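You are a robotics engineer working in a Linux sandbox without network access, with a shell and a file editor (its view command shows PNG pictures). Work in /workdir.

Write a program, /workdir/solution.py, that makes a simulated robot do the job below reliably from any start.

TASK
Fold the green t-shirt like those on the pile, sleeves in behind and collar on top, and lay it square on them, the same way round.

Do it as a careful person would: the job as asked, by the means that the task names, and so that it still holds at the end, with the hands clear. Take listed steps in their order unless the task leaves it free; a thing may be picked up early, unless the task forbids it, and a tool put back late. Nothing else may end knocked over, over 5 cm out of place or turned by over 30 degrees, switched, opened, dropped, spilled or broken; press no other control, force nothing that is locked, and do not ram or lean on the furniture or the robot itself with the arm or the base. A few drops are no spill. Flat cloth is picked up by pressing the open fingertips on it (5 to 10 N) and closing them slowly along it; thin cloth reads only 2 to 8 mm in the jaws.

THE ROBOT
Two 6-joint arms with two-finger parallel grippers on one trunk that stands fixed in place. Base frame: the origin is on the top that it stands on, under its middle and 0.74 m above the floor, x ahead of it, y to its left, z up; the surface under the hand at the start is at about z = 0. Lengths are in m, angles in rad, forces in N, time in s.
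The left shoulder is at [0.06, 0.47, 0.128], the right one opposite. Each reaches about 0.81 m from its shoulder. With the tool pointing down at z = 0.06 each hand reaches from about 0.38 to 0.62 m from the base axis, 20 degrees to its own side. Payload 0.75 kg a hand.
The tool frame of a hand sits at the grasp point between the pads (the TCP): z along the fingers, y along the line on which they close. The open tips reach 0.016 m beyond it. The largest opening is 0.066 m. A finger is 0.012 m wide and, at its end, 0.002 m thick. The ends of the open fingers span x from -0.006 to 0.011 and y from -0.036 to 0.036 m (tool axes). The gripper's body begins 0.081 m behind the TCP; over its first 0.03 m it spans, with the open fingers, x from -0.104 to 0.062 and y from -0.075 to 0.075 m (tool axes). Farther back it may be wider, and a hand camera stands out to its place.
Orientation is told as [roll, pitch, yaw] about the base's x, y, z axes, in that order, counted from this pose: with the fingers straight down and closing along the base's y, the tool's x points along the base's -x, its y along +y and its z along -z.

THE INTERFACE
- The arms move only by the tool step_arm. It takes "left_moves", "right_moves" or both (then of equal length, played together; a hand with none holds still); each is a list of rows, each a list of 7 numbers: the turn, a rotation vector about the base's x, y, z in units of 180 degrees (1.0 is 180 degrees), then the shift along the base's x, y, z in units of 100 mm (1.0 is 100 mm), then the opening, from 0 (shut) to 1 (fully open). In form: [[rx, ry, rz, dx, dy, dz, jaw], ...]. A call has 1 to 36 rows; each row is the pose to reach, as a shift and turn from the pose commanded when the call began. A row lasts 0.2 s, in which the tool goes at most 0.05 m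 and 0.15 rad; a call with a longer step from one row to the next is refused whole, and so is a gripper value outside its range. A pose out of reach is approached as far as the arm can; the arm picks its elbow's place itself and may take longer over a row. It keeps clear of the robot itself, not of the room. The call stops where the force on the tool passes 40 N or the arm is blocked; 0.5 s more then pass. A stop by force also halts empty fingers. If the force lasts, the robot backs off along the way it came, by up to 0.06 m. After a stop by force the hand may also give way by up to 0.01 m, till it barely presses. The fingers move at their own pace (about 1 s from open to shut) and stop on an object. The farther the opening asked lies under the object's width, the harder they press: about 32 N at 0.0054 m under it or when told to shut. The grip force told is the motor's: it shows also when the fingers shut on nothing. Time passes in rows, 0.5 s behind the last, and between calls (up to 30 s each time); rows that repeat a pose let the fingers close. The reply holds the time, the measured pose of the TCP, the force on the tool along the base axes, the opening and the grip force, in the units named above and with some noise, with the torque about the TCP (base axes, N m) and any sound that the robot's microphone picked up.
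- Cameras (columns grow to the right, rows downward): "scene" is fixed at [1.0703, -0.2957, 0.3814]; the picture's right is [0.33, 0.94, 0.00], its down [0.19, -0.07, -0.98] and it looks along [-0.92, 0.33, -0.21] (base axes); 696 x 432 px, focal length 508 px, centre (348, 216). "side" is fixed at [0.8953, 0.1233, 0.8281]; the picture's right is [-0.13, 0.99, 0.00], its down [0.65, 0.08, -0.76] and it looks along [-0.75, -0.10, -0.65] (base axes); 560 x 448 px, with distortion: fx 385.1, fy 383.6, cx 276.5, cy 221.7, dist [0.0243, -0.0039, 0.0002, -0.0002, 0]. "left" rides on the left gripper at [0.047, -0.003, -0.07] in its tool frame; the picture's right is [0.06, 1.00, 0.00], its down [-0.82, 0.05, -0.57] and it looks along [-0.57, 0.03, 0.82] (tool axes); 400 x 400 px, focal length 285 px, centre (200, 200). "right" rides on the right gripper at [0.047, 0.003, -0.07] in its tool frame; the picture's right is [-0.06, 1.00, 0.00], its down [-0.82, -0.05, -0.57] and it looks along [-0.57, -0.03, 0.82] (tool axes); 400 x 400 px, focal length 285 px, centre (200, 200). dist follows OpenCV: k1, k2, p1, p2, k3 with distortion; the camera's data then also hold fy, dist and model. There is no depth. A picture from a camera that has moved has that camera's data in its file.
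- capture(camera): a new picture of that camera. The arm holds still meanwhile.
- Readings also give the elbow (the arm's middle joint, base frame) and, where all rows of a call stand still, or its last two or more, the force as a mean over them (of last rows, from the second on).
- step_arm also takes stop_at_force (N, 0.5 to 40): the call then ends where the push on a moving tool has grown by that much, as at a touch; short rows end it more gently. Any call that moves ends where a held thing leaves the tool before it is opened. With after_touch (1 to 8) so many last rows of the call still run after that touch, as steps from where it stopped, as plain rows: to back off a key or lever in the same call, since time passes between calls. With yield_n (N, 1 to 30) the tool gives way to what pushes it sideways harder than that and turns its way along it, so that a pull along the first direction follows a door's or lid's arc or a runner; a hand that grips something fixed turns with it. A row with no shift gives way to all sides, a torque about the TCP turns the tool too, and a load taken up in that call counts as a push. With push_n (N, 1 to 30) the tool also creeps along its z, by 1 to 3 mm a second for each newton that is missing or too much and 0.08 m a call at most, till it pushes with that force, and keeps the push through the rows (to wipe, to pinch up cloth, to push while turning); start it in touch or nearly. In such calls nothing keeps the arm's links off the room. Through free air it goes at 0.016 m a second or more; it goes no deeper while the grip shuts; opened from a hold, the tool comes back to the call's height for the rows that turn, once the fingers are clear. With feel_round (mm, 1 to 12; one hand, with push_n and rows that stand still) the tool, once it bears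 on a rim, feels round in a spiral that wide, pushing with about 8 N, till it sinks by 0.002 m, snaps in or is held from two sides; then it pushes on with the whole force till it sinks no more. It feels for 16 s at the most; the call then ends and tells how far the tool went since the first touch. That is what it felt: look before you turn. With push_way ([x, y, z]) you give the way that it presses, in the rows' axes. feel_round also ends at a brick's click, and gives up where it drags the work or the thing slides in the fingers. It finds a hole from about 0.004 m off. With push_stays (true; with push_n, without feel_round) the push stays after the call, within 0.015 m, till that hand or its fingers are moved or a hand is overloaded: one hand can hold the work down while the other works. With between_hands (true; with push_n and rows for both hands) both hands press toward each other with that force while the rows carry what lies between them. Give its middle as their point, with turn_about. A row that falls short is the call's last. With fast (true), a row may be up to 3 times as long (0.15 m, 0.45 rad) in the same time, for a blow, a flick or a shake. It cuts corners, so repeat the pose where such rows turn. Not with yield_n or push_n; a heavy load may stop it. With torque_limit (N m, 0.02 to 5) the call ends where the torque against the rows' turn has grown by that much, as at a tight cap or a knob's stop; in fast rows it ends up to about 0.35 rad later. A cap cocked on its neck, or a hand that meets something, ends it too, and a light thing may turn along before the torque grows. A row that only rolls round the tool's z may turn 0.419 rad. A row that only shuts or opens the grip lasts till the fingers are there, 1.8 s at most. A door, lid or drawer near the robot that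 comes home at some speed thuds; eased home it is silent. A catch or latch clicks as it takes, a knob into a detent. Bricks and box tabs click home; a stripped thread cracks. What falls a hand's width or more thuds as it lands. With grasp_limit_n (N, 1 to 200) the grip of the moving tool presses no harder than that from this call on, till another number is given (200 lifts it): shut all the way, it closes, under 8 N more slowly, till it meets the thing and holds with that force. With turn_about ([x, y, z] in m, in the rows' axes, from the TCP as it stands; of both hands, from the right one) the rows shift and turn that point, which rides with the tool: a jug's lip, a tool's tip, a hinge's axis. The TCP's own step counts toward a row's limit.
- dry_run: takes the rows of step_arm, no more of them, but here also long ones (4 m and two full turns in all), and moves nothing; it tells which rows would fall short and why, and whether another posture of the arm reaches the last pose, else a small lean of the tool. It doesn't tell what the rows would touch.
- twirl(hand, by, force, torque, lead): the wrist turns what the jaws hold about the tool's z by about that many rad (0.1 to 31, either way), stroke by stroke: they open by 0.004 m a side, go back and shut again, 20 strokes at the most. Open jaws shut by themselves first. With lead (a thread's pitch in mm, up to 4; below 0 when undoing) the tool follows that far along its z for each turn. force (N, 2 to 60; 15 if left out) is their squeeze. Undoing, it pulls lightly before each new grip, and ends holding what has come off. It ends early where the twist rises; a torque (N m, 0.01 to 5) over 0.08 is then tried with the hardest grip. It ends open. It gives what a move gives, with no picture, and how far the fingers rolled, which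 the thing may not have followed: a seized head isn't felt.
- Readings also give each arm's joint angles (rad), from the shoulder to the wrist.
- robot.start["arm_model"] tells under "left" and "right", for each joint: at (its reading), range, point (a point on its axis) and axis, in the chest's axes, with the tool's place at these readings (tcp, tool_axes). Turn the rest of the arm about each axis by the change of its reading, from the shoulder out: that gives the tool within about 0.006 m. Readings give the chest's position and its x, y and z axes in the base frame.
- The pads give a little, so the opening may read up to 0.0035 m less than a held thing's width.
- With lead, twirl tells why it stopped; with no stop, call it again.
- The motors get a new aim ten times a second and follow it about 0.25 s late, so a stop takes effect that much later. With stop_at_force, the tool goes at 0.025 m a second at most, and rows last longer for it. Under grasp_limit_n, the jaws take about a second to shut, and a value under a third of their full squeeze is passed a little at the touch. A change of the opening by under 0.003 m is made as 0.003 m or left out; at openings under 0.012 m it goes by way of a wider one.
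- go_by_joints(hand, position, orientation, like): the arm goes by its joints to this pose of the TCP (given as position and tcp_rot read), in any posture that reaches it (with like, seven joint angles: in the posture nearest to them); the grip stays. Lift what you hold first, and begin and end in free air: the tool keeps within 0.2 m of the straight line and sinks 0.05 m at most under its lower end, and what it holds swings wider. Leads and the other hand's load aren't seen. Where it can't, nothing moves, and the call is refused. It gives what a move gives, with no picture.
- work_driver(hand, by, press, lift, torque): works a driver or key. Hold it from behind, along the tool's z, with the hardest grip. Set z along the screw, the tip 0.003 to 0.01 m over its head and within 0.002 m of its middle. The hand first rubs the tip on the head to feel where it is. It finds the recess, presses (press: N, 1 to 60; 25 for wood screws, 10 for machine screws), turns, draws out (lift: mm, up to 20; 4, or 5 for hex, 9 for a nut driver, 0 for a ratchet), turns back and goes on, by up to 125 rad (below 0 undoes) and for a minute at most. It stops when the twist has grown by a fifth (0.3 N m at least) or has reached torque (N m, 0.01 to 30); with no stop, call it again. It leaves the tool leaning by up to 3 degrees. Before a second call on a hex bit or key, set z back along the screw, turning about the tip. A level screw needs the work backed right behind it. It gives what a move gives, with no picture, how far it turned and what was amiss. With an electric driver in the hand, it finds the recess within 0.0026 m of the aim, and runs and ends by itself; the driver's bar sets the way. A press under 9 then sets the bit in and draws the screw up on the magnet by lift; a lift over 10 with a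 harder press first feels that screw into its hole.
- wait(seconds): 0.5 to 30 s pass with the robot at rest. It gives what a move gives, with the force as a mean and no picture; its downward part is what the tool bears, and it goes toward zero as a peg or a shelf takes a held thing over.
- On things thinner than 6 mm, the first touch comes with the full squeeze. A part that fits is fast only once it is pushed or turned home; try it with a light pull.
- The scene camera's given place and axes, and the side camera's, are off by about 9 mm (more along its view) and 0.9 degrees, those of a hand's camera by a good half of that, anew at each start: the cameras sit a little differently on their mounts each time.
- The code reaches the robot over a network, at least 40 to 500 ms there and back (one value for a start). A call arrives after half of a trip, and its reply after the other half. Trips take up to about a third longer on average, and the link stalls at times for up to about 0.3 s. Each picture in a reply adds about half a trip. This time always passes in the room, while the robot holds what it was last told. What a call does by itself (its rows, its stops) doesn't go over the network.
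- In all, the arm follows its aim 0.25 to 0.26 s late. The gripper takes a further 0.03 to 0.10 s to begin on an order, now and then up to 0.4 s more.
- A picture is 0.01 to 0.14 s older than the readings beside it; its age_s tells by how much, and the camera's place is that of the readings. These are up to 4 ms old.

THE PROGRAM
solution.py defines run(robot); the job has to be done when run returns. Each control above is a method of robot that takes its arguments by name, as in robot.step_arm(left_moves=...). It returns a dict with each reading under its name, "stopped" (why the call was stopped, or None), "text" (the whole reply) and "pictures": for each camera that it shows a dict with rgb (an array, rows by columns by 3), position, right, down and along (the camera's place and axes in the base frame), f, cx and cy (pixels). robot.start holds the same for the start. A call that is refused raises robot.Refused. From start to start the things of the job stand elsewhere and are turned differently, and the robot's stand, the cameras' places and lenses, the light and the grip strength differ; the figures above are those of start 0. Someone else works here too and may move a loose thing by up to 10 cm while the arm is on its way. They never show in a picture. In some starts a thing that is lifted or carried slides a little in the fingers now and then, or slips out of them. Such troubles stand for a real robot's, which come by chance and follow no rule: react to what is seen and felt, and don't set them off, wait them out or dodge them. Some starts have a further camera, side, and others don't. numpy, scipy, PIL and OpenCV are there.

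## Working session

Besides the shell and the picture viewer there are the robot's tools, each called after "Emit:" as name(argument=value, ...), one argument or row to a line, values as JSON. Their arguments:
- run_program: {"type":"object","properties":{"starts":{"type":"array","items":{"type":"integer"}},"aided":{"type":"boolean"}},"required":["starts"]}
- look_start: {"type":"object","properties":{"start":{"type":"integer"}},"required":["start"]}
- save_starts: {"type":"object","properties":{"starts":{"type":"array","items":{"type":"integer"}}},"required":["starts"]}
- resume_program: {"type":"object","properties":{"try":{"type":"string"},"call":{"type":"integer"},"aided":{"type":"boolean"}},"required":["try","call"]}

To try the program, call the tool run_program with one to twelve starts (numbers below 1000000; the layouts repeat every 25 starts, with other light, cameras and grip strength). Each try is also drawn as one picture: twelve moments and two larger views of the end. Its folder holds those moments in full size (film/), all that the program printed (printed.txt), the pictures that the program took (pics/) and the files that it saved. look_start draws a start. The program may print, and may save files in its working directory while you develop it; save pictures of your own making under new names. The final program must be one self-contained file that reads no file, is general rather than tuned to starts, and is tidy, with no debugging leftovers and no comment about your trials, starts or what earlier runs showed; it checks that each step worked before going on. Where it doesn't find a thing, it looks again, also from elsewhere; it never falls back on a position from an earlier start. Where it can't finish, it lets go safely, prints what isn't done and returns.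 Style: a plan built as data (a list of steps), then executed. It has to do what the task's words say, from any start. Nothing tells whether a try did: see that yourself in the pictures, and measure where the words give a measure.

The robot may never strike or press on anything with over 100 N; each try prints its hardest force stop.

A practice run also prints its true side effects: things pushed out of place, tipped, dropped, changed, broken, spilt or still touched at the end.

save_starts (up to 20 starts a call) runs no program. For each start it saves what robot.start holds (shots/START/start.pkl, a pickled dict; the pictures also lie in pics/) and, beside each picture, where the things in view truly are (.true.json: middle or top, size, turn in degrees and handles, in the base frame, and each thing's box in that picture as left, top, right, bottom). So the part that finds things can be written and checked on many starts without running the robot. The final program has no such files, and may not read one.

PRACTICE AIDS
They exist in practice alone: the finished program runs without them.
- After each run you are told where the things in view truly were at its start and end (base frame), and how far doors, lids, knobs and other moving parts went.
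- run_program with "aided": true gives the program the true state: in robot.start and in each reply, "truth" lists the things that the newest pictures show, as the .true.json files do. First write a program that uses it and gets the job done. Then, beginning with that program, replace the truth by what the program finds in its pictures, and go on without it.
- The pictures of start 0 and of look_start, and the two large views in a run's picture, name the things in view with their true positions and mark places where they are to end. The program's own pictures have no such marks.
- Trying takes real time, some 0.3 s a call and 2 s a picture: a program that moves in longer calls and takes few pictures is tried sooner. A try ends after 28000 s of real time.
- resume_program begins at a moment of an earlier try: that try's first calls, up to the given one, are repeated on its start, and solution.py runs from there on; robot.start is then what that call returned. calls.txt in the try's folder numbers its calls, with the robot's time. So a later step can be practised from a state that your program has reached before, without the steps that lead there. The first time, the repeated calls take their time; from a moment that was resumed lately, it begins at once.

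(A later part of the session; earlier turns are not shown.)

```bash
cd /workdir && wc -l src/*.py && cat src/a_kin.py src/b_cam.py
```

```text
  202 src/a_kin.py
  135 src/b_cam.py
  108 src/c_rig.py
   32 src/d_setup.py
  176 src/e_see.py
  176 src/f_hands.py
  147 src/g_pile.py
  144 src/h_unfold.py
  175 src/i_fold.py
  140 src/j_plan.py
 1435 total
import heapq
import itertools
import math
import re
from collections import namedtuple

import cv2
import numpy as np
from scipy import ndimage
from scipy.interpolate import interp1d
from scipy.optimize import least_squares
from scipy.spatial.transform import Rotation

# ---------------------------------------------------------------- kinematics

HANDS = ("left", "right")
SIDE = {"left": 1.0, "right": -1.0}
SHOULDER = {h: np.array([0.06, 0.47 * SIDE[h], 0.128]) for h in HANDS}
JOINT_SIGNS = {"left": np.array([-1, 1, 1, -1, 1, -1]), "right": np.ones(6)}
UPPER_ARM, ELBOW_SET, FOREARM, WRIST_TO_TCP = 0.3059, 0.1974, 0.3, 0.2
JOINT_LOW = np.array([-3.0, -1.75, 0.2, -2.9, 0.25, -2.97])
JOINT_HIGH = np.array([3.0, 1.19, 2.9, 2.9, 2.15, 2.97])
FINGERS_DOWN = np.diag([-1.0, 1.0, -1.0])
CAMERA_IN_TOOL, CAMERA_TILT = np.array([0.047, 0.0, -0.07]), 0.609
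TIP, MAX_GAP, STRETCHED = 0.016, 0.066, 0.596


class Trouble(Exception):
    """A step did not work out."""


class Miss(Trouble):
    """A pinch caught nothing; the cloth still lies as it did."""


def turn(vector):
    return Rotation.from_rotvec(vector).as_matrix()


def turn_of(matrix):
    return Rotation.from_matrix(matrix).as_rotvec()


def rot_y(a):
    c, s = math.cos(a), math.sin(a)
    return np.array([[c, 0, s], [0, 1, 0], [-s, 0, c]])


def rot_z(a):
    c, s = math.cos(a), math.sin(a)
    return np.array([[c, -s, 0], [s, c, 0], [0, 0, 1]])


def wrap(a):
    return (a + math.pi) % (2 * math.pi) - math.pi


def norm(v):
    return float(np.linalg.norm(v))


def unit(v):
    return np.asarray(v, float) / max(norm(v), 1e-9)


def heading(v):
    return math.atan2(v[1], v[0])


def towards(a):
    return np.array([math.cos(a), math.sin(a)])


def left_of(v):
    return np.array([-v[1], v[0]])


def axes_2d(angle):
    """Rows: the way of this heading, and the way to its left."""
    return np.array([towards(angle), left_of(towards(angle))])


def at(xy, z):
    return np.array([xy[0], xy[1], z])


def forward(hand, q):
    """Tool position and axes at these joint angles."""
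    waist = rot_z(q[0])
    forearm = waist @ rot_y(q[1] + q[2])
    axes = forearm @ rot_z(q[3]) @ rot_y(q[4]) @ rot_z(q[5])
    elbow = SHOULDER[hand] + UPPER_ARM * (waist @ rot_y(q[1] + ELBOW_SET))[:, 2]
    return elbow + FOREARM * forearm[:, 2] + WRIST_TO_TCP * axes[:, 2], axes


def inverse(hand, position, axes):
    """Joint angles for a tool pose; the arm is taken as stretched where the pose is too far."""
    w = position - WRIST_TO_TCP * axes[:, 2] - SHOULDER[hand]
    d = np.clip(norm(w), 0.05, UPPER_ARM + FOREARM - 1e-6)
    lean = math.atan2(norm(w[:2]), w[2])
    upper = lean - math.acos((UPPER_ARM ** 2 + d * d - FOREARM ** 2) / (2 * UPPER_ARM * d))
    fore = lean + math.acos((FOREARM ** 2 + d * d - UPPER_ARM ** 2) / (2 * FOREARM * d))
    m = (rot_z(heading(w)) @ rot_y(fore)).T @ axes
    return np.array([heading(w), upper - ELBOW_SET, fore - upper + ELBOW_SET, math.atan2(m[1, 2], m[0, 2]),
                     math.acos(np.clip(m[2, 2], -1, 1)), math.atan2(m[2, 1], -m[2, 0])])


def within_limits(q):
    return bool(np.all(q > JOINT_LOW) and np.all(q < JOINT_HIGH)) and q[2] > 0.55


def outward(hand, position):
    return heading(position[:2] - SHOULDER[hand][:2])


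# A pose is one vector: the TCP's place, the lean of the fingers (the way that they point off
# the plumb line, in rad), the yaw (at 0 the jaws close along y) and the opening in m.
Z, LEAN, YAW, GAP = 2, slice(3, 5), 5, 6


def axes_of(pose):
    return turn([pose[4], -pose[3], 0.0]) @ rot_z(pose[YAW]) @ FINGERS_DOWN


def pose_of(hand, position, axes, gap):
    lean = unit(axes[:2, 2]) * math.acos(np.clip(-axes[2, 2], -1, 1))
    yaw = heading((turn([-lean[1], lean[0], 0.0]) @ axes @ FINGERS_DOWN)[:, 0])
    out = outward(hand, position)
    return np.r_[position, lean, out + wrap(yaw - out), gap]


def changed(pose, xy=None, z=None, gap=None):
    pose = pose.copy()
    for index, value in ((slice(0, 2), xy), (Z, z), (GAP, gap)):
        if value is not None:
            pose[index] = value
    return pose


def reachable(hand, pose):
    clear_of_base = norm(pose[:2] - SHOULDER[hand][:2]) > 0.19
    return clear_of_base and within_limits(inverse(hand, pose[:3], axes_of(pose)))


def fitted(hand, pose):
    """The pose, with the fingers leaning away from the shoulder as much more as it takes to get there;
    where no lean is enough, it is drawn in toward the shoulder. The yaw is kept within the wrist's range."""
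    pose = pose.copy()
    leans = pose[LEAN] + np.arange(0.0, 1.7, 0.01)[:, None] * towards(outward(hand, pose))
    angles = np.linalg.norm(leans, axis=1, keepdims=True)
    fingers = np.hstack([leans * np.sinc(angles / math.pi), -np.cos(angles)])
    for _ in range(60):
        wrists = pose[:3] - WRIST_TO_TCP * fingers - SHOULDER[hand]
        far, level = np.linalg.norm(wrists, axis=1), np.linalg.norm(wrists[:, :2], axis=1)
        fore = np.arctan2(level, wrists[:, 2]) + np.arccos(
            np.clip((FOREARM ** 2 + far ** 2 - UPPER_ARM ** 2) / (2 * FOREARM * far), -1, 1))
        bend = np.arccos(np.clip(np.sin(fore) * (wrists[:, :2] * fingers[:, :2]).sum(1) / level
                                 + np.cos(fore) * fingers[:, 2], -1, 1))
        good = (far < STRETCHED) & (bend < JOINT_HIGH[4])
        if good.any():
            pose[LEAN] = leans[good.argmax()]
            break
        pose[:3] -= 0.005 * unit(pose[:3] - SHOULDER[hand])
    plain = np.r_[pose[:YAW], outward(hand, pose), 0.0]
    middle = plain[YAW] + inverse(hand, pose[:3], axes_of(plain))[5]
    pose[YAW] = np.clip(pose[YAW], middle - JOINT_HIGH[5], middle + JOINT_HIGH[5])
    return pose


def fingertips(tip, lean, yaw, gap=0.0):
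    """The pose that has the middle between the fingertips at `tip`."""
    pose = np.r_[tip, lean, yaw, gap]
    pose[:3] -= TIP * axes_of(pose)[:, 2]
    return pose


def tip_of(pose):
    return pose[:3] + TIP * axes_of(pose)[:, 2]


def nearest_yaw(yaw, near):
    """The jaws look the same after half a turn."""
    return yaw + math.pi * round((near - yaw) / math.pi)


def looking(hand, camera, target, roll, tilt=CAMERA_TILT):
    """A pose that aims the hand's camera from there at the target, with the wrist near that roll; or None.
    A larger tilt puts the target lower in the picture, where the fingers are farther apart."""
    along = unit(at(target, 0.0) - camera)
    s, c = math.sin(tilt), math.cos(tilt)
    options = []
    for angle in np.radians(np.arange(0, 360, 6)):
        down = at(towards(angle), 0.0)
        down = unit(down - along * (along @ down))
        z, x = c * along - s * down, -s * along - c * down
        axes = np.column_stack([x, np.cross(z, x), z])
        position = camera - axes @ CAMERA_IN_TOOL
        q = inverse(hand, position, axes)
        pose = pose_of(hand, position, axes, MAX_GAP)
        if within_limits(q) and abs(q[3]) < 1.4 and (pose[YAW] - outward(hand, position)) * q[5] < 1.0:
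            options.append((abs(q[5] - roll), pose))
    return min(options, key=lambda option: option[0])[1] if options else None


# ------------------------------------------------- hand cameras, calibration

# How far an arm may be off: six joint zeros, then the camera mount's turn and shift.
ERROR_SCALE = np.array([0.02, 0.008, 0.008, 0.06, 0.025, 0.05, 0.008, 0.008, 0.008, 0.004, 0.004, 0.004])
# What the open fingers hide in a hand camera's picture, as shares of its size.
FINGER_OUTLINES = ([(0, 0.4), (0.27, 0.325), (0.3, 0.42), (0.13, 1), (0, 1)],
                   [(1, 0.4), (0.7, 0.32), (0.68, 0.42), (0.87, 1), (1, 1)])


class View:
    """A hand camera's picture and where it was taken from."""

    def __init__(self, hand, picture, joints):
        self.hand, self.joints, self.rgb = hand, joints, np.asarray(picture["rgb"])
        self.focal, self.centre = picture["f"], np.array([picture["cx"], picture["cy"]]) - 0.5
        tool, tool_axes = forward(hand, joints)
        self.mount = tool_axes.T @ (np.asarray(picture["position"]) - tool)
        self.mount_axes = tool_axes.T @ np.column_stack([picture[k] for k in ("right", "down", "along")])
        self.clear = np.full(self.rgb.shape[:2], 255, np.uint8)
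        for outline in FINGER_OUTLINES:
            cv2.fillPoly(self.clear, [np.int32(np.array(outline) * self.clear.shape[::-1])], 0)
        self.correct(np.zeros(12))

    def correct(self, error):
        tool, tool_axes = forward(self.hand, self.joints + error[:6])
        self.position = tool + tool_axes @ (self.mount + error[9:])
        self.axes = tool_axes @ turn(error[6:9]) @ self.mount_axes
        return self

    def project(self, points):
        local = (points - self.position) @ self.axes
        depth = local[..., 2:]
        return np.where(depth > 0.02, self.centre + self.focal * local[..., :2] / np.maximum(depth, 0.02), -99.0)

    def rays(self, pixels):
        """Directions of these pixels in the camera's own axes."""
        d = np.column_stack([(pixels - self.centre) / self.focal, np.ones(len(pixels))])
        return d / np.linalg.norm(d, axis=1, keepdims=True)


class Grid:
    """A raster on a level plane, seen from above: x grows to the right, y with the row."""

    def __init__(self, low, high, cell):
        self.low, self.cell = np.array(low, float), cell
        self.xy = np.stack(np.meshgrid(np.arange(low[0], high[0], cell), np.arange(low[1], high[1], cell)), -1)
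        self.shape = self.xy.shape[:2]

    def points(self, z):
        return np.dstack([self.xy, np.full(self.shape, z)])

    def metres(self, pixels):
        return self.low + np.asarray(pixels, float) * self.cell

    def pixels(self, xy):
        return (np.asarray(xy) - self.low) / self.cell

    def warp(self, view, z):
        """The picture laid on the plane at height z, and where it shows anything of it."""
        uv = view.project(self.points(z)).astype(np.float32)
        return (cv2.remap(view.rgb, uv, None, cv2.INTER_LINEAR, borderMode=cv2.BORDER_REPLICATE),
                cv2.remap(view.clear, uv, None, cv2.INTER_NEAREST) > 0)


def landmarks(view, grid, z=0.03):
    """Upright SIFT features of the picture as seen from above: places, rays and descriptors."""
    rgb, seen = grid.warp(view, z)
    seen &= np.linalg.norm(grid.points(z) - view.position, axis=-1) < 0.85
    grey = np.uint8(255 * (cv2.cvtColor(rgb, cv2.COLOR_RGB2GRAY) / 255) ** 0.7)
    grey = cv2.GaussianBlur(grey, (0, 0), 1.0)
    sift = cv2.SIFT_create(nfeatures=900, contrastThreshold=0.018)
    found = sift.detect(grey, cv2.erode(np.uint8(seen), np.ones((9, 9), np.uint8)))
    found = list({(round(k.pt[0]), round(k.pt[1])): k for k in found if k.size > 3.5}.values())
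    if len(found) < 6:
        return None
    for k in found:
        k.angle = 0
    found, described = sift.compute(grey, found)
    xy = grid.metres([k.pt for k in found])
    rays = view.rays(view.project(np.column_stack([xy, np.full(len(xy), z)])))
    return xy, rays, np.sqrt(described / (described.sum(1, keepdims=True) + 1e-6))


def pair_up(first, second):
    """Rays to the features that two pictures share."""
    (xy1, rays1, words1), (xy2, rays2, words2) = first, second
    cost = np.sqrt(np.maximum(0, 2 - 2 * words1 @ words2.T))
    cost[np.linalg.norm(xy1[:, None] - xy2[None], axis=-1) > 0.17] = 2
    best, own = cost.argmin(1), np.arange(len(xy1))
    two = np.partition(cost, 1, axis=1)
    good = (two[:, 0] < 0.75 * two[:, 1]) & (two[:, 0] < 0.42) & (cost.argmin(0)[best] == own)
    a, b = own[good], best[good]
    if len(a) >= 6:
        affine, agree = cv2.estimateAffine2D(xy1[a] * 1000, xy2[b] * 1000, ransacReprojThreshold=9)
        if affine is not None and agree.sum() >= 6:
            return np.hstack([rays1[a], rays2[b]])[agree[:, 0] > 0]
    return np.zeros((0, 6))


def calibrate(views):
    """Each arm's errors, from making the rays to shared features meet; also how many rays do meet per arm."""
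    grid = Grid((-0.15, -0.72), (0.8, 0.72), 0.0014)
    marks = [landmarks(view, grid) for view in views]
    pairs = [(i, j, *rays) for i, j in itertools.combinations(range(len(views)), 2)
             if marks[i] and marks[j] for rays in pair_up(marks[i], marks[j])]
    if len(pairs) < 30:
        return {hand: np.zeros(12) for hand in HANDS}, 0
    pairs = np.array(pairs)
    first, second = pairs[:, 0].astype(int), pairs[:, 1].astype(int)

    def errors(x):
        return dict(zip(HANDS, x.reshape(2, 12) * ERROR_SCALE))

    def misses(x):
        error = errors(x)
        axes = np.array([view.correct(error[view.hand]).axes for view in views])
        places = np.array([view.position for view in views])
        a = np.einsum("nij,nj->ni", axes[first], pairs[:, 2:5])
        b = np.einsum("nij,nj->ni", axes[second], pairs[:, 5:8])
        base = places[second] - places[first]
        scale = np.sqrt((np.cross(base, a) ** 2).sum(1) + (np.cross(base, b) ** 2).sum(1)) + 1e-6
        return (base * np.cross(a, b)).sum(1) / scale * views[0].focal

    def softened(x, pixels):
        miss = misses(x)
        return np.r_[np.sign(miss) * pixels * np.sqrt(np.log1p((miss / pixels) ** 2)), 2.0 * x]

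    x = np.zeros(24)
    for pixels in (8.0, 3.0, 1.0):
        x = least_squares(softened, x, args=(pixels,), diff_step=None, ftol=1e-4, max_nfev=30).x
    met = np.abs(misses(x)) < 1.5
    hands = np.array([view.hand for view in views])
    return errors(x), min(int((met & ((hands[first] == h) | (hands[second] == h))).sum()) for h in HANDS)
```

```bash
cd /workdir && cat src/c_rig.py src/d_setup.py
```

```text
# -------------------------------------------------------------------- motion

QUICK, BRISK, STEADY, GENTLE, SLOW = 0.12, 0.07, 0.04, 0.025, 0.015


class Rig:
    """Both arms, driven in true (calibrated) poses."""

    def __init__(self, robot):
        self.robot, self.reading = robot, robot.start
        self.error = {hand: np.zeros(12) for hand in HANDS}
        self.aim = {}
        for hand in HANDS:
            gap = self.gap(hand)
            self.aim[hand] = pose_of(hand, *self.read(hand), gap if gap > 0.015 else 0.0)

    def read(self, hand):
        """The tool's place and axes as the motors tell them."""
        return (np.array(self.reading[hand + "_position"], float),
                Rotation.from_euler("xyz", self.reading[hand + "_tcp_rot"]).as_matrix() @ FINGERS_DOWN)

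    def joints(self, hand):
        return np.delete(np.array(self.reading[hand + "_joint angles"], float), 2) * JOINT_SIGNS[hand]

    def gap(self, hand):
        return self.reading[hand + "_finger_gap"]

    def shifted(self, hand, position, axes, sign):
        """A read pose turned into the true one (sign 1), or the other way (sign -1)."""
        q = inverse(hand, position, axes)
        (p0, r0), (p1, r1) = forward(hand, q), forward(hand, q + sign * self.error[hand][:6])
        return position + p1 - p0, r1 @ r0.T @ axes

    def order(self, hand, pose):
        return self.shifted(hand, pose[:3], axes_of(pose), -1)

    def where(self, hand):
        """The pose that the hand has truly got to."""
        return pose_of(hand, *self.shifted(hand, *self.read(hand), 1), self.aim[hand][GAP])

    def set_error(self, error):
        orders = {hand: self.order(hand, self.aim[hand]) for hand in HANDS}
        self.error = error
        for hand in HANDS:
            self.aim[hand] = pose_of(hand, *self.shifted(hand, *orders[hand], 1), self.aim[hand][GAP])

    def play(self, rows, loaded=False, **options):
        """Run through these poses, one to a row; returns the number of the row that ended the call early, or 0."""
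        for first in range(0, len(next(iter(rows.values()))), 36):
            moves = {}
            for hand, poses in rows.items():
                origin, origin_axes = self.order(hand, self.aim[hand])
                moves[hand + "_moves"] = []
                for pose in poses[first:first + 36]:
                    position, axes = self.order(hand, pose)
                    row = np.r_[turn_of(axes @ origin_axes.T) / math.pi, (position - origin) * 10,
                                np.clip(pose[GAP] / MAX_GAP, 0, 1)]
                    moves[hand + "_moves"].append(row.tolist())
            self.reading = self.robot.step_arm(**moves, **options)
            ended = self.reading["stopped"] or next((key for key in self.reading if " hand " in key), None)
            number = int(next(iter(re.findall(r"row (\d+)", ended)), 1)) if ended else 36
            for hand, poses in rows.items():
                self.aim[hand] = poses[first:first + number][-1].copy()
                if ended or "push_n" in options:
                    self.aim[hand] = self.where(hand)
            if ended:
                return first + number
        if not loaded:
            for hand in rows:
                self.aim[hand][:GAP] += 0.4 * np.clip(self.where(hand) - self.aim[hand], -0.03, 0.03)[:GAP]
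        return 0

    def rows(self, tracks, pace):
        """Cut the legs between poses into rows that the joints can follow, with both hands in step."""
        rows, last = [], np.array([self.aim[hand] for hand in tracks])
        for goals, step in zip(zip(*tracks.values()), itertools.cycle(np.atleast_1d(pace))):
            end = np.array(list(map(fitted, tracks, goals)))
            poses = np.array([last] + [list(map(fitted, tracks, pair)) for pair in np.linspace(last, end, 17)[1:]])
            joints = [[inverse(hand, pose[:3], axes_of(pose)) for hand, pose in zip(tracks, pair)] for pair in poses]
            spans = np.diff(poses, axis=0)
            efforts = np.max([np.linalg.norm(spans[..., :3], axis=-1),
                              (np.linalg.norm(spans[..., LEAN], axis=-1) + np.abs(spans[..., YAW])) / 3,
                              np.abs(wrap(np.diff(joints, axis=0))).max(-1) / (3.0 + 0.06 / step)], axis=(0, 2))
            done = np.r_[0.0, np.cumsum(efforts + 1e-9)]
            rows += list(interp1d(done, poses, axis=0)(np.linspace(0, done[-1], 1 + math.ceil(done[-1] / step))[1:]))
            last = end
        return dict(zip(tracks, np.swapaxes(rows, 0, 1)))

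    def move(self, tracks, pace=STEADY, loaded=False):
        """Go through each hand's poses in straight legs; pace is one length of row, or one for each leg.
        Where an arm falls short, or its own haste reads as a force, the rest is done slowly."""
        for _ in range(4):
            fast, rows = np.max(pace) > STEADY + 0.006, self.rows(tracks, pace)
            ended = self.play(rows, loaded, **({"fast": True} if fast else {}))
            stopped = self.reading["stopped"]
            if stopped and not (fast and "force" in stopped):
                raise Trouble(stopped)
            tracks, pace = {hand: [*poses[ended:], poses[-1]] for hand, poses in rows.items()}, STEADY
            if not ended or all(norm(poses[0][:3] - self.aim[hand][:3]) < 0.012 and len(poses) == 1
                                for hand, poses in tracks.items()):
                return
        raise Trouble("an arm could not get where it had to go")

    def look(self, hand):
        picture = self.robot.capture(camera=hand)["pictures"][hand]
        return View(hand, picture, self.joints(hand)).correct(self.error[hand])


# Calibration views for the left hand (the right one mirrors them): camera, aim on the table, wrist roll.
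INNER_VIEWS = [((0.30, 0.14, 0.55), (0.30, -0.05), -2.8), ((0.42, 0.15, 0.40), (0.28, 0.05), -1.9),
               ((0.22, 0.12, 0.42), (0.22, 0.0), -1.0), ((0.24, 0.16, 0.36), (0.38, 0.0), 0.0),
               ((0.36, 0.20, 0.45), (0.36, 0.12), 1.0), ((0.28, 0.10, 0.38), (0.15, 0.02), 1.9),
               ((0.42, 0.18, 0.52), (0.36, 0.05), 2.8)]
OUTER_VIEWS = [((0.36, 0.42, 0.52), (0.36, 0.36), -2.6), ((0.45, 0.40, 0.38), (0.40, 0.45), -1.5),
               ((0.30, 0.48, 0.36), (0.42, 0.38), -0.5), ((0.30, 0.36, 0.36), (0.42, 0.42), 0.5),
               ((0.42, 0.50, 0.40), (0.34, 0.30), 1.5), ((0.40, 0.36, 0.50), (0.42, 0.42), 2.4),
               ((0.30, 0.40, 0.55), (0.25, 0.15), 2.8)]


def view_pose(hand, camera, target, roll):
    s = SIDE[hand]
    return looking(hand, np.array(camera) * [1, s, 1], np.array(target) * [1, s], roll * s)


def home(hand, gap=MAX_GAP):
    return np.array([0.33, 0.44 * SIDE[hand], 0.28, 0.0, 0.0, 0.0, gap])


def tour(rig):
    rig.move({hand: [home(hand)] for hand in HANDS}, 0.09)
    stops = list(zip(INNER_VIEWS, OUTER_VIEWS[::-1]))
    stops += [(outer, inner) for inner, outer in stops[::-1]]
    views = []
    for stop in stops:
        poses = {hand: view_pose(hand, *spot) for hand, spot in zip(HANDS, stop)}
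        rig.move({hand: [poses[hand]] * 3 for hand in HANDS}, 0.09)
        views += [rig.look(hand) for hand in HANDS]
    return views
```

```bash
cd /workdir && cat src/e_see.py src/f_hands.py
```

```text
# ---------------------------------------------------------- seeing the cloth

TABLE_GRID = Grid((-0.05, -0.72), (0.84, 0.72), 0.002)
GREEN, YELLOW, ORANGE, BARE, ANY = range(5)
PILE_HEIGHT, PILE_HALF = 0.042, np.array([0.1145, 0.0945])
# The flat shirt: hem to collar, and half of the body's and of the collar's width.
SHIRT_LENGTH, BODY_HALF, COLLAR_HALF = 0.42, 0.152, 0.047


def tones(rgb):
    """Logarithms of red over green and blue over green, and of the brightness."""
    logs = np.log(cv2.GaussianBlur(rgb.astype(np.float32), (0, 0), 0.8) + 4)
    return logs[..., 0] - logs[..., 1], logs[..., 2] - logs[..., 1], logs[..., 1]


def sort_colours(rgb):
    """Masks of the green cloth, the yellow print, the pile's orange and the bare top in a hand camera's picture."""
    red, blue, light = tones(rgb)
    warm = (red > -0.05) & (red < 0.33) & (blue < -0.08) & (blue > -0.55) & (light > 4.2)
    table = [np.median(t[warm]) if warm.sum() > 2000 else usual
             for t, usual in ((red, 0.12), (blue, -0.25), (light, 5.1))]
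    margin = np.interp(light, (4.8, 5.45), (0.27, 0.13))  # colours pale in bright light
    red, blue, light = red - table[0], blue - table[1], light - table[2]
    green = (red < -margin) & (blue + 0.55 * red < 0.08) & (light > -2.6)
    yellow = (blue < -0.45) & (red > -0.15) & (red < 0.3) & (light > -1.2)
    orange = ~yellow & (red > 0.19) & (blue < -0.12) & (light > -2.0)
    return green, yellow, orange, ~green & ~yellow & ~orange & (light > -1.05), np.ones_like(green)


def votes(views, z):
    """For each colour and each cell of the level z, how many pictures show the cell in that colour."""
    counts = np.zeros((5, *TABLE_GRID.shape))
    for view in views:
        uv = view.project(TABLE_GRID.points(z)).astype(np.float32)
        for count, mask in zip(counts, sort_colours(view.rgb)):
            count += cv2.remap(np.float32(mask & (view.clear > 0)), uv, None, cv2.INTER_LINEAR) > 0.5
    return counts


def disc(radius):
    return cv2.getStructuringElement(cv2.MORPH_ELLIPSE, (2 * radius + 1, 2 * radius + 1))


def patch(mask, weight):
    """The connected part of the mask that holds the most weight, without its holes."""
    mask = cv2.morphologyEx(np.uint8(mask), cv2.MORPH_CLOSE, disc(2))
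    labels, count = ndimage.label(cv2.morphologyEx(mask, cv2.MORPH_OPEN, disc(1)))
    weights = np.bincount(labels.ravel(), weight.ravel(), count + 1)[1:]
    return ndimage.binary_fill_holes(labels == 1 + weights.argmax()) if count and weights.max() > 0 else labels < 0


class Footprint:
    """Cloth of these colours with its outline on the level z, put together from several pictures."""

    def __init__(self, views, z=0.006, colours=(GREEN,)):
        counts, grid = votes(views, z), TABLE_GRID
        own = counts[list(colours)].sum(0)
        mask = patch(2 * (own + counts[YELLOW]) > counts[:ANY].sum(0), own > 0)
        self.views, self.points, self.emblem = views, grid.xy[mask], grid.xy[mask & (counts[YELLOW] > own)]
        self.area, self.emblem_area = len(self.points) * grid.cell ** 2, len(self.emblem) * grid.cell ** 2
        self.found = self.area > 0.004
        hidden = grid.xy[(cv2.dilate(np.uint8(mask), disc(2)) > 0) & (counts[ANY] == 0)]
        self.whole = self.found and len(hidden) < 20
        if self.found:
            self.centre, self.unseen = self.points.mean(0), hidden[len(hidden) // 2] if len(hidden) else None
            contour = max(cv2.findContours(np.uint8(mask), cv2.RETR_EXTERNAL, cv2.CHAIN_APPROX_NONE)[0], key=len)
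            self.outline = grid.metres(contour[:, 0])

    def tip(self, scores):
        """The best-scoring point of the outline, and the way from it into the cloth."""
        point = self.outline[np.argmax(scores)]
        return point, unit(self.points[np.linalg.norm(self.points - point, axis=1) < 0.05].mean(0) - point)

    def hem(self, depth=0.12, rough=0.0, spread=180):
        """The end that looks most like the lower edge of a flat body, within so many degrees of a rough heading: its
        two corners, the way from it up the body, and the share by which the cloth there differs from a rectangle."""
        points, cell, width = self.points[::3], 3 * TABLE_GRID.cell ** 2, 2 * BODY_HALF
        options = []
        for angle in rough + np.radians(np.arange(-spread, spread, 2)):
            u, v = axes_2d(angle) @ points.T
            end = np.sort(u)[round(0.01 * width / cell)] - 0.01
            band = u < end + depth
            middle = np.median(v[band])
            inside = (band & (u > end) & (np.abs(v - middle) < BODY_HALF)).sum()
            options.append((1 + (band.sum() - 2 * inside) * cell / (width * depth), angle, end, middle))
        misfit, angle, end, middle = min(options)
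        u, v = axes_2d(angle) @ self.outline.T
        corners = [self.outline[np.argmax(side * v - u + (np.hypot(u - end, v - middle - side * BODY_HALF) < 0.08))]
                   for side in (1, -1)]
        return corners, towards(angle), misfit

    def collar(self, up, middle):
        """The middle between the collar's two points at the end that `up` leads to, looked for near the line
        through `middle`."""
        u, v = axes_2d(heading(up)) @ (self.outline - middle).T
        across = np.arange(-0.13, 0.13, 0.001)
        top = ndimage.gaussian_filter1d([u[np.abs(v - a) < 0.002].max(initial=u.min()) for a in across], 1.5)
        tries = np.arange(-0.05, 0.05, 0.001)[:, None]
        outer, points, inner = (np.interp(tries + share * COLLAR_HALF * np.array([1, -1]), across, top)
                                for share in (1.45, 0.95, 0.4))
        dips = np.minimum(points - inner, 0.012).sum(1) + 0.5 * np.minimum(points - outer, 0.008).sum(1)
        best = np.argmax(ndimage.gaussian_filter1d(dips, 2.0) + 0.2 * points.min(1))
        return middle + points[best].mean() * up + tries[best] * left_of(up)

    def box(self, rough):
        """The rectangle that holds nearly all of the cloth: its place (x, y, a heading near the rough one),
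        half its length and width, and how far any cloth sticks out of it."""
        boxes = []
        for angle in rough + np.radians(np.arange(-35, 35, 0.5)):
            low, high = np.percentile(self.points[::3] @ axes_2d(angle).T, (1.5, 98.5), axis=0)
            boxes.append((np.r_[(low + high) / 2 @ axes_2d(angle), angle], (high - low) / 2 / 0.97))
        place, half = min(boxes, key=lambda box: box[1].prod())
        return place, half, (np.abs(within(place, self.outline)) - half).max()


def within(place, points):
    """The points in the axes of a place (x, y, heading)."""
    return (points - place[:2]) @ axes_2d(place[2]).T


class Layout:
    """The axes of the shirt as it lies flat: from the middle of its collar, u points up the body and v across."""

    def __init__(self, shirt, collar, hem):
        self.shirt, self.collar, self.hem = shirt, collar, hem
        self.length, self.up = norm(collar - hem), unit(collar - hem)
        self.place, self.across = np.r_[collar, heading(self.up)], left_of(self.up)
        self.u, self.v = within(self.place, shirt.outline).T

    def point(self, u, v):
        return self.collar + u * self.up + v * self.across

    def hand(self, side):
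        """The hand on the side where v has this sign."""
        return "left" if side * self.across[1] > 0 else "right"

    def edge(self, side, u, band=0.01):
        """How far out the cloth reaches on one side, about the level u."""
        return (side * self.v[np.abs(self.u - u) < band]).max(initial=0.0)

    def top(self, v):
        return self.u[np.abs(self.v - v) < 0.003].max(initial=-self.length)

    def bottom(self, v):
        return self.u[np.abs(self.v - v) < 0.003].min(initial=0.0)

    def is_open(self):
        """Whether the whole body lies spread out, however the sleeves may lie."""
        edges = np.array([[self.edge(side, u) for side in (1, -1)] for u in (-0.23, -0.27, -0.32)])
        return (abs(self.length - SHIRT_LENGTH) < 0.055 and np.abs(edges - BODY_HALF).max() < 0.035
                and edges.sum(1).min() > 0.265 and min(self.edge(side, -0.12) for side in (1, -1)) > 0.125)


def flat_layout(shirt):
    corners, up, _ = shirt.hem()
    hem = np.mean(corners, axis=0)
    return Layout(shirt, shirt.collar(up, hem), hem)


def half_layout(shirt, facing):
    """The axes of the shirt when it is folded in half, its collar roughly facing that way; the fold is its hem."""
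    corners, up, _ = shirt.hem(0.04, heading(facing), 20)
    fold = np.mean(corners, axis=0)
    fold += up * np.percentile((shirt.points - fold) @ up, 0.5)
    return Layout(shirt, shirt.collar(up, fold), fold)


def parcel_layout(shirt, facing):
    """The axes of the folded shirt: along its edges, and through the print on its chest."""
    if shirt.emblem_area < 0.001:
        raise Trouble("the shirt's front is not on top")
    place, half, _ = shirt.box(heading(facing))
    middle = place[:2] + within(place, shirt.emblem.mean(0))[1] * left_of(towards(place[2]))
    return Layout(shirt, middle + half[0] * towards(place[2]), middle - half[0] * towards(place[2]))


# ------------------------------------------------------ looking and pinching

SURVEY_VIEW = ((0.34, 0.18, 0.57), (0.35, 0.07), 2.9)
SEARCH_SPOTS = [(x, y * side) for x, y in ((0.35, 0.35), (0.55, 0.2), (0.2, 0.2), (0.5, 0.5)) for side in (1, -1)]


def other(hand):
    return HANDS[1 - HANDS.index(hand)]


def free_hands(rig):
    return [hand for hand in HANDS if rig.aim[hand][GAP] > 0]


def nearest(hands, xy):
    return min(hands, key=lambda hand: norm(xy - SHOULDER[hand][:2]))


def rise(rig, hands, z=0.13):
    """Take the hands that are near the table straight up, without haste."""
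    low = [hand for hand in hands if rig.aim[hand][Z] < z - 0.02]
    if low:
        rig.move({hand: [changed(rig.aim[hand], z=z)] for hand in low})


def park(rig, *hands):
    """Take these hands out of the way, unless they hold the shirt."""
    away = [hand for hand in free_hands(rig) if hand in hands and norm(rig.aim[hand][:3] - home(hand)[:3]) > 0.05]
    if away:
        rise(rig, away)
        rig.move({h: [changed(rig.aim[h], z=max(rig.aim[h][Z], 0.25)), home(h)] for h in away}, QUICK)


def survey(rig):
    """A picture from each hand of the table between the arms."""
    rise(rig, HANDS)
    rig.move({hand: [view_pose(hand, *SURVEY_VIEW)] * 2 for hand in HANDS}, QUICK)
    return [rig.look(hand) for hand in HANDS]


def overlook(rig, xy):
    """A picture of this place from above, or from as nearly above it as a free hand can get."""
    hand = nearest(free_hands(rig), xy)
    back = unit(SHOULDER[hand][:2] - xy)
    poses = (looking(hand, at(xy + pull * back, 0.53), xy, 2.8 * SIDE[hand], 0.8) for pull in np.arange(0, 0.6, 0.04))
    pose = next((pose for pose in poses if pose is not None), None)
    if pose is not None:
        if SIDE[hand] * (pose[1] - rig.aim[other(hand)][1]) < 0.3:
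            park(rig, other(hand))
        rise(rig, [hand], 0.19)
        rig.move({hand: [pose] * 2}, QUICK)
    return rig.look(hand)


def search(rig, views, z, colours=(GREEN,)):
    """The footprint of cloth in these pictures; looks from other places too until all of it has been seen."""
    cloth = Footprint(views, z, colours)
    for spot in np.array(SEARCH_SPOTS):
        if cloth.whole:
            break
        spot = (cloth.centre + cloth.unseen) / 2 if cloth.found else spot
        cloth = Footprint(cloth.views + [overlook(rig, spot)], z, colours)
    if not cloth.found:
        raise Trouble("cannot see the " + ("pile" if ORANGE in colours else "green shirt"))
    return cloth


def pinch_pose(hand, xy, closing, gap, z=0.0, to_turn=0.0):
    """Fingertips on the level z about xy, closing as nearly that way as they can, with room in the wrist to turn
    by so much afterwards; and a cost for the compromise."""
    out = outward(hand, xy)
    wanted = nearest_yaw(heading(closing) + math.pi / 2, out - to_turn / 2)
    options = [(math.inf, None)]
    for swing in (0.0, 0.2, -0.2, 0.4, -0.4, 0.6, -0.6, 0.9, -0.9, 1.2, -1.2):
        along = towards(nearest_yaw(wanted + swing, out))
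        for lean in np.arange(0.0, 0.8, 0.05):
            pose = fingertips(at(xy, z), lean * along, wanted + swing, gap)
            if reachable(hand, pose) and reachable(hand, changed(pose, z=z + 0.05)):
                options.append((abs(swing) + 0.7 * lean, pose))
                break
    return min(options, key=lambda option: option[0])


def best_pinch(xy, closing, gap, z=0.0):
    """The hand that pinches best there, and its pose."""
    options = {hand: pinch_pose(hand, xy, closing, gap, z) for hand in HANDS}
    hand = min(HANDS, key=lambda h: options[h][0] + 0.3 * norm(xy - SHOULDER[h][:2]))
    return hand, options[hand][1]


def mirror_twist(closing, crease):
    """How far a wrist must turn for its jaws to become their own mirror image about the crease."""
    return -wrap(2 * (heading(closing) - heading(crease)))


def jaw_line(pose):
    return towards(pose[YAW] + math.pi / 2)


def pinch(rig, poses):
    """Press the open fingertips on the cloth and close them slowly along it."""
    if any(pose is None for pose in poses.values()):
        raise Trouble("the cloth is out of reach")
    park(rig, *(hand for hand in HANDS if hand not in poses))
    rise(rig, poses)
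    rig.move({h: [changed(p, p[:2] + (0.0, 0.07 * SIDE[h]), p[Z] + 0.15), changed(p, z=p[Z] + 0.06),
                  changed(p, z=p[Z] + 0.035)] for h, p in poses.items()}, (QUICK, STEADY, GENTLE))
    rig.move({h: [changed(p, z=p[Z] + 0.004)] for h, p in poses.items()}, SLOW, loaded=True)
    rig.play({h: [rig.aim[h]] * 4 + [changed(rig.aim[h], gap=0.0)] for h in poses}, push_n=7)
    for _ in range(2):
        if any(rig.gap(hand) > 0.02 for hand in poses):
            rig.play({h: [changed(rig.aim[h], gap=0.0)] for h in poses}, loaded=True)
    for hand in poses:
        rig.aim[hand][GAP] = 0.0
    if any(rig.gap(hand) < 0.001 for hand in poses):
        raise Miss("the fingers shut on nothing")


def let_go(rig, ways, gap=0.03):
    """Open these hands, and draw each one its way out of the cloth."""
    rig.play({hand: [changed(rig.aim[hand], gap=gap)] for hand in ways}, loaded=True)
    rig.move({h: [changed(rig.aim[h], rig.aim[h][:2] + way, rig.aim[h][Z] + 0.015, gap)] for h, way in ways.items()},
             GENTLE, loaded=True)


def release(rig):
    """Set down whatever the hands still hold, and lift them clear."""
    shut = [hand for hand in HANDS if rig.aim[hand][GAP] < 0.015]
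    try:
        high = [hand for hand in shut if rig.gap(hand) > 0.001 and rig.aim[hand][Z] > 0.16]
        if high:
            rig.move({hand: [changed(rig.aim[hand], z=0.14)] for hand in high})
    finally:
        if shut:
            let_go(rig, {hand: np.zeros(2) for hand in shut}, 0.04)
        rise(rig, HANDS)


def upright(position, yaw):
    """A pose with shut fingers that point down."""
    return np.r_[position, 0.0, 0.0, yaw, 0.0]


class Bar:
    """Both hands holding the cloth, their fingertips moved like the ends of a level bar that comes to point along
    `line` (from the right hand to the left one). Each wrist turns with the bar, and by its twist on top of that;
    each hand leans toward the other by its slant."""

    def __init__(self, rig, line, twists=(0.0, 0.0), slants=(0.0, 0.0)):
        self.rig, self.line = rig, line
        self.twists, self.slants = dict(zip(HANDS, twists)), dict(zip(HANDS, slants))
        self.yaws = {hand: rig.aim[hand][YAW] for hand in HANDS}
        left, right = self.ends()
        self.middle, self.width = (left + right) / 2, norm(left - right)
        self.spin = wrap(heading(line) - heading(left - right))

    def ends(self):
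        return [tip_of(self.rig.where(hand))[:2] for hand in HANDS]

    def pose(self, hand, middle, z, share=1.0, lean=np.zeros(2)):
        way = SIDE[hand] * towards(heading(self.line) - (1 - share) * self.spin)
        tip, yaw = at(middle + self.width / 2 * way, z), self.yaws[hand] + share * (self.spin + self.twists[hand])
        return fingertips(tip, fitted(hand, fingertips(tip, lean - self.slants[hand] * way, yaw))[LEAN], yaw)

    def go(self, stops, pace, loaded=True):
        self.rig.move({hand: [self.pose(hand, *stop) for stop in stops] for hand in HANDS}, pace, loaded)

    def hoist(self, middle, z):
        self.go([(self.middle, 0.065, 0.0), ((self.middle + middle) / 2, 0.025 + 0.6 * z, 0.5), (middle, z)],
                (STEADY, BRISK, BRISK), loaded=False)

    def tension(self):
        forces = np.subtract(self.rig.reading["right_force"], self.rig.reading["left_force"])
        return forces[:2] @ self.line / 2
```

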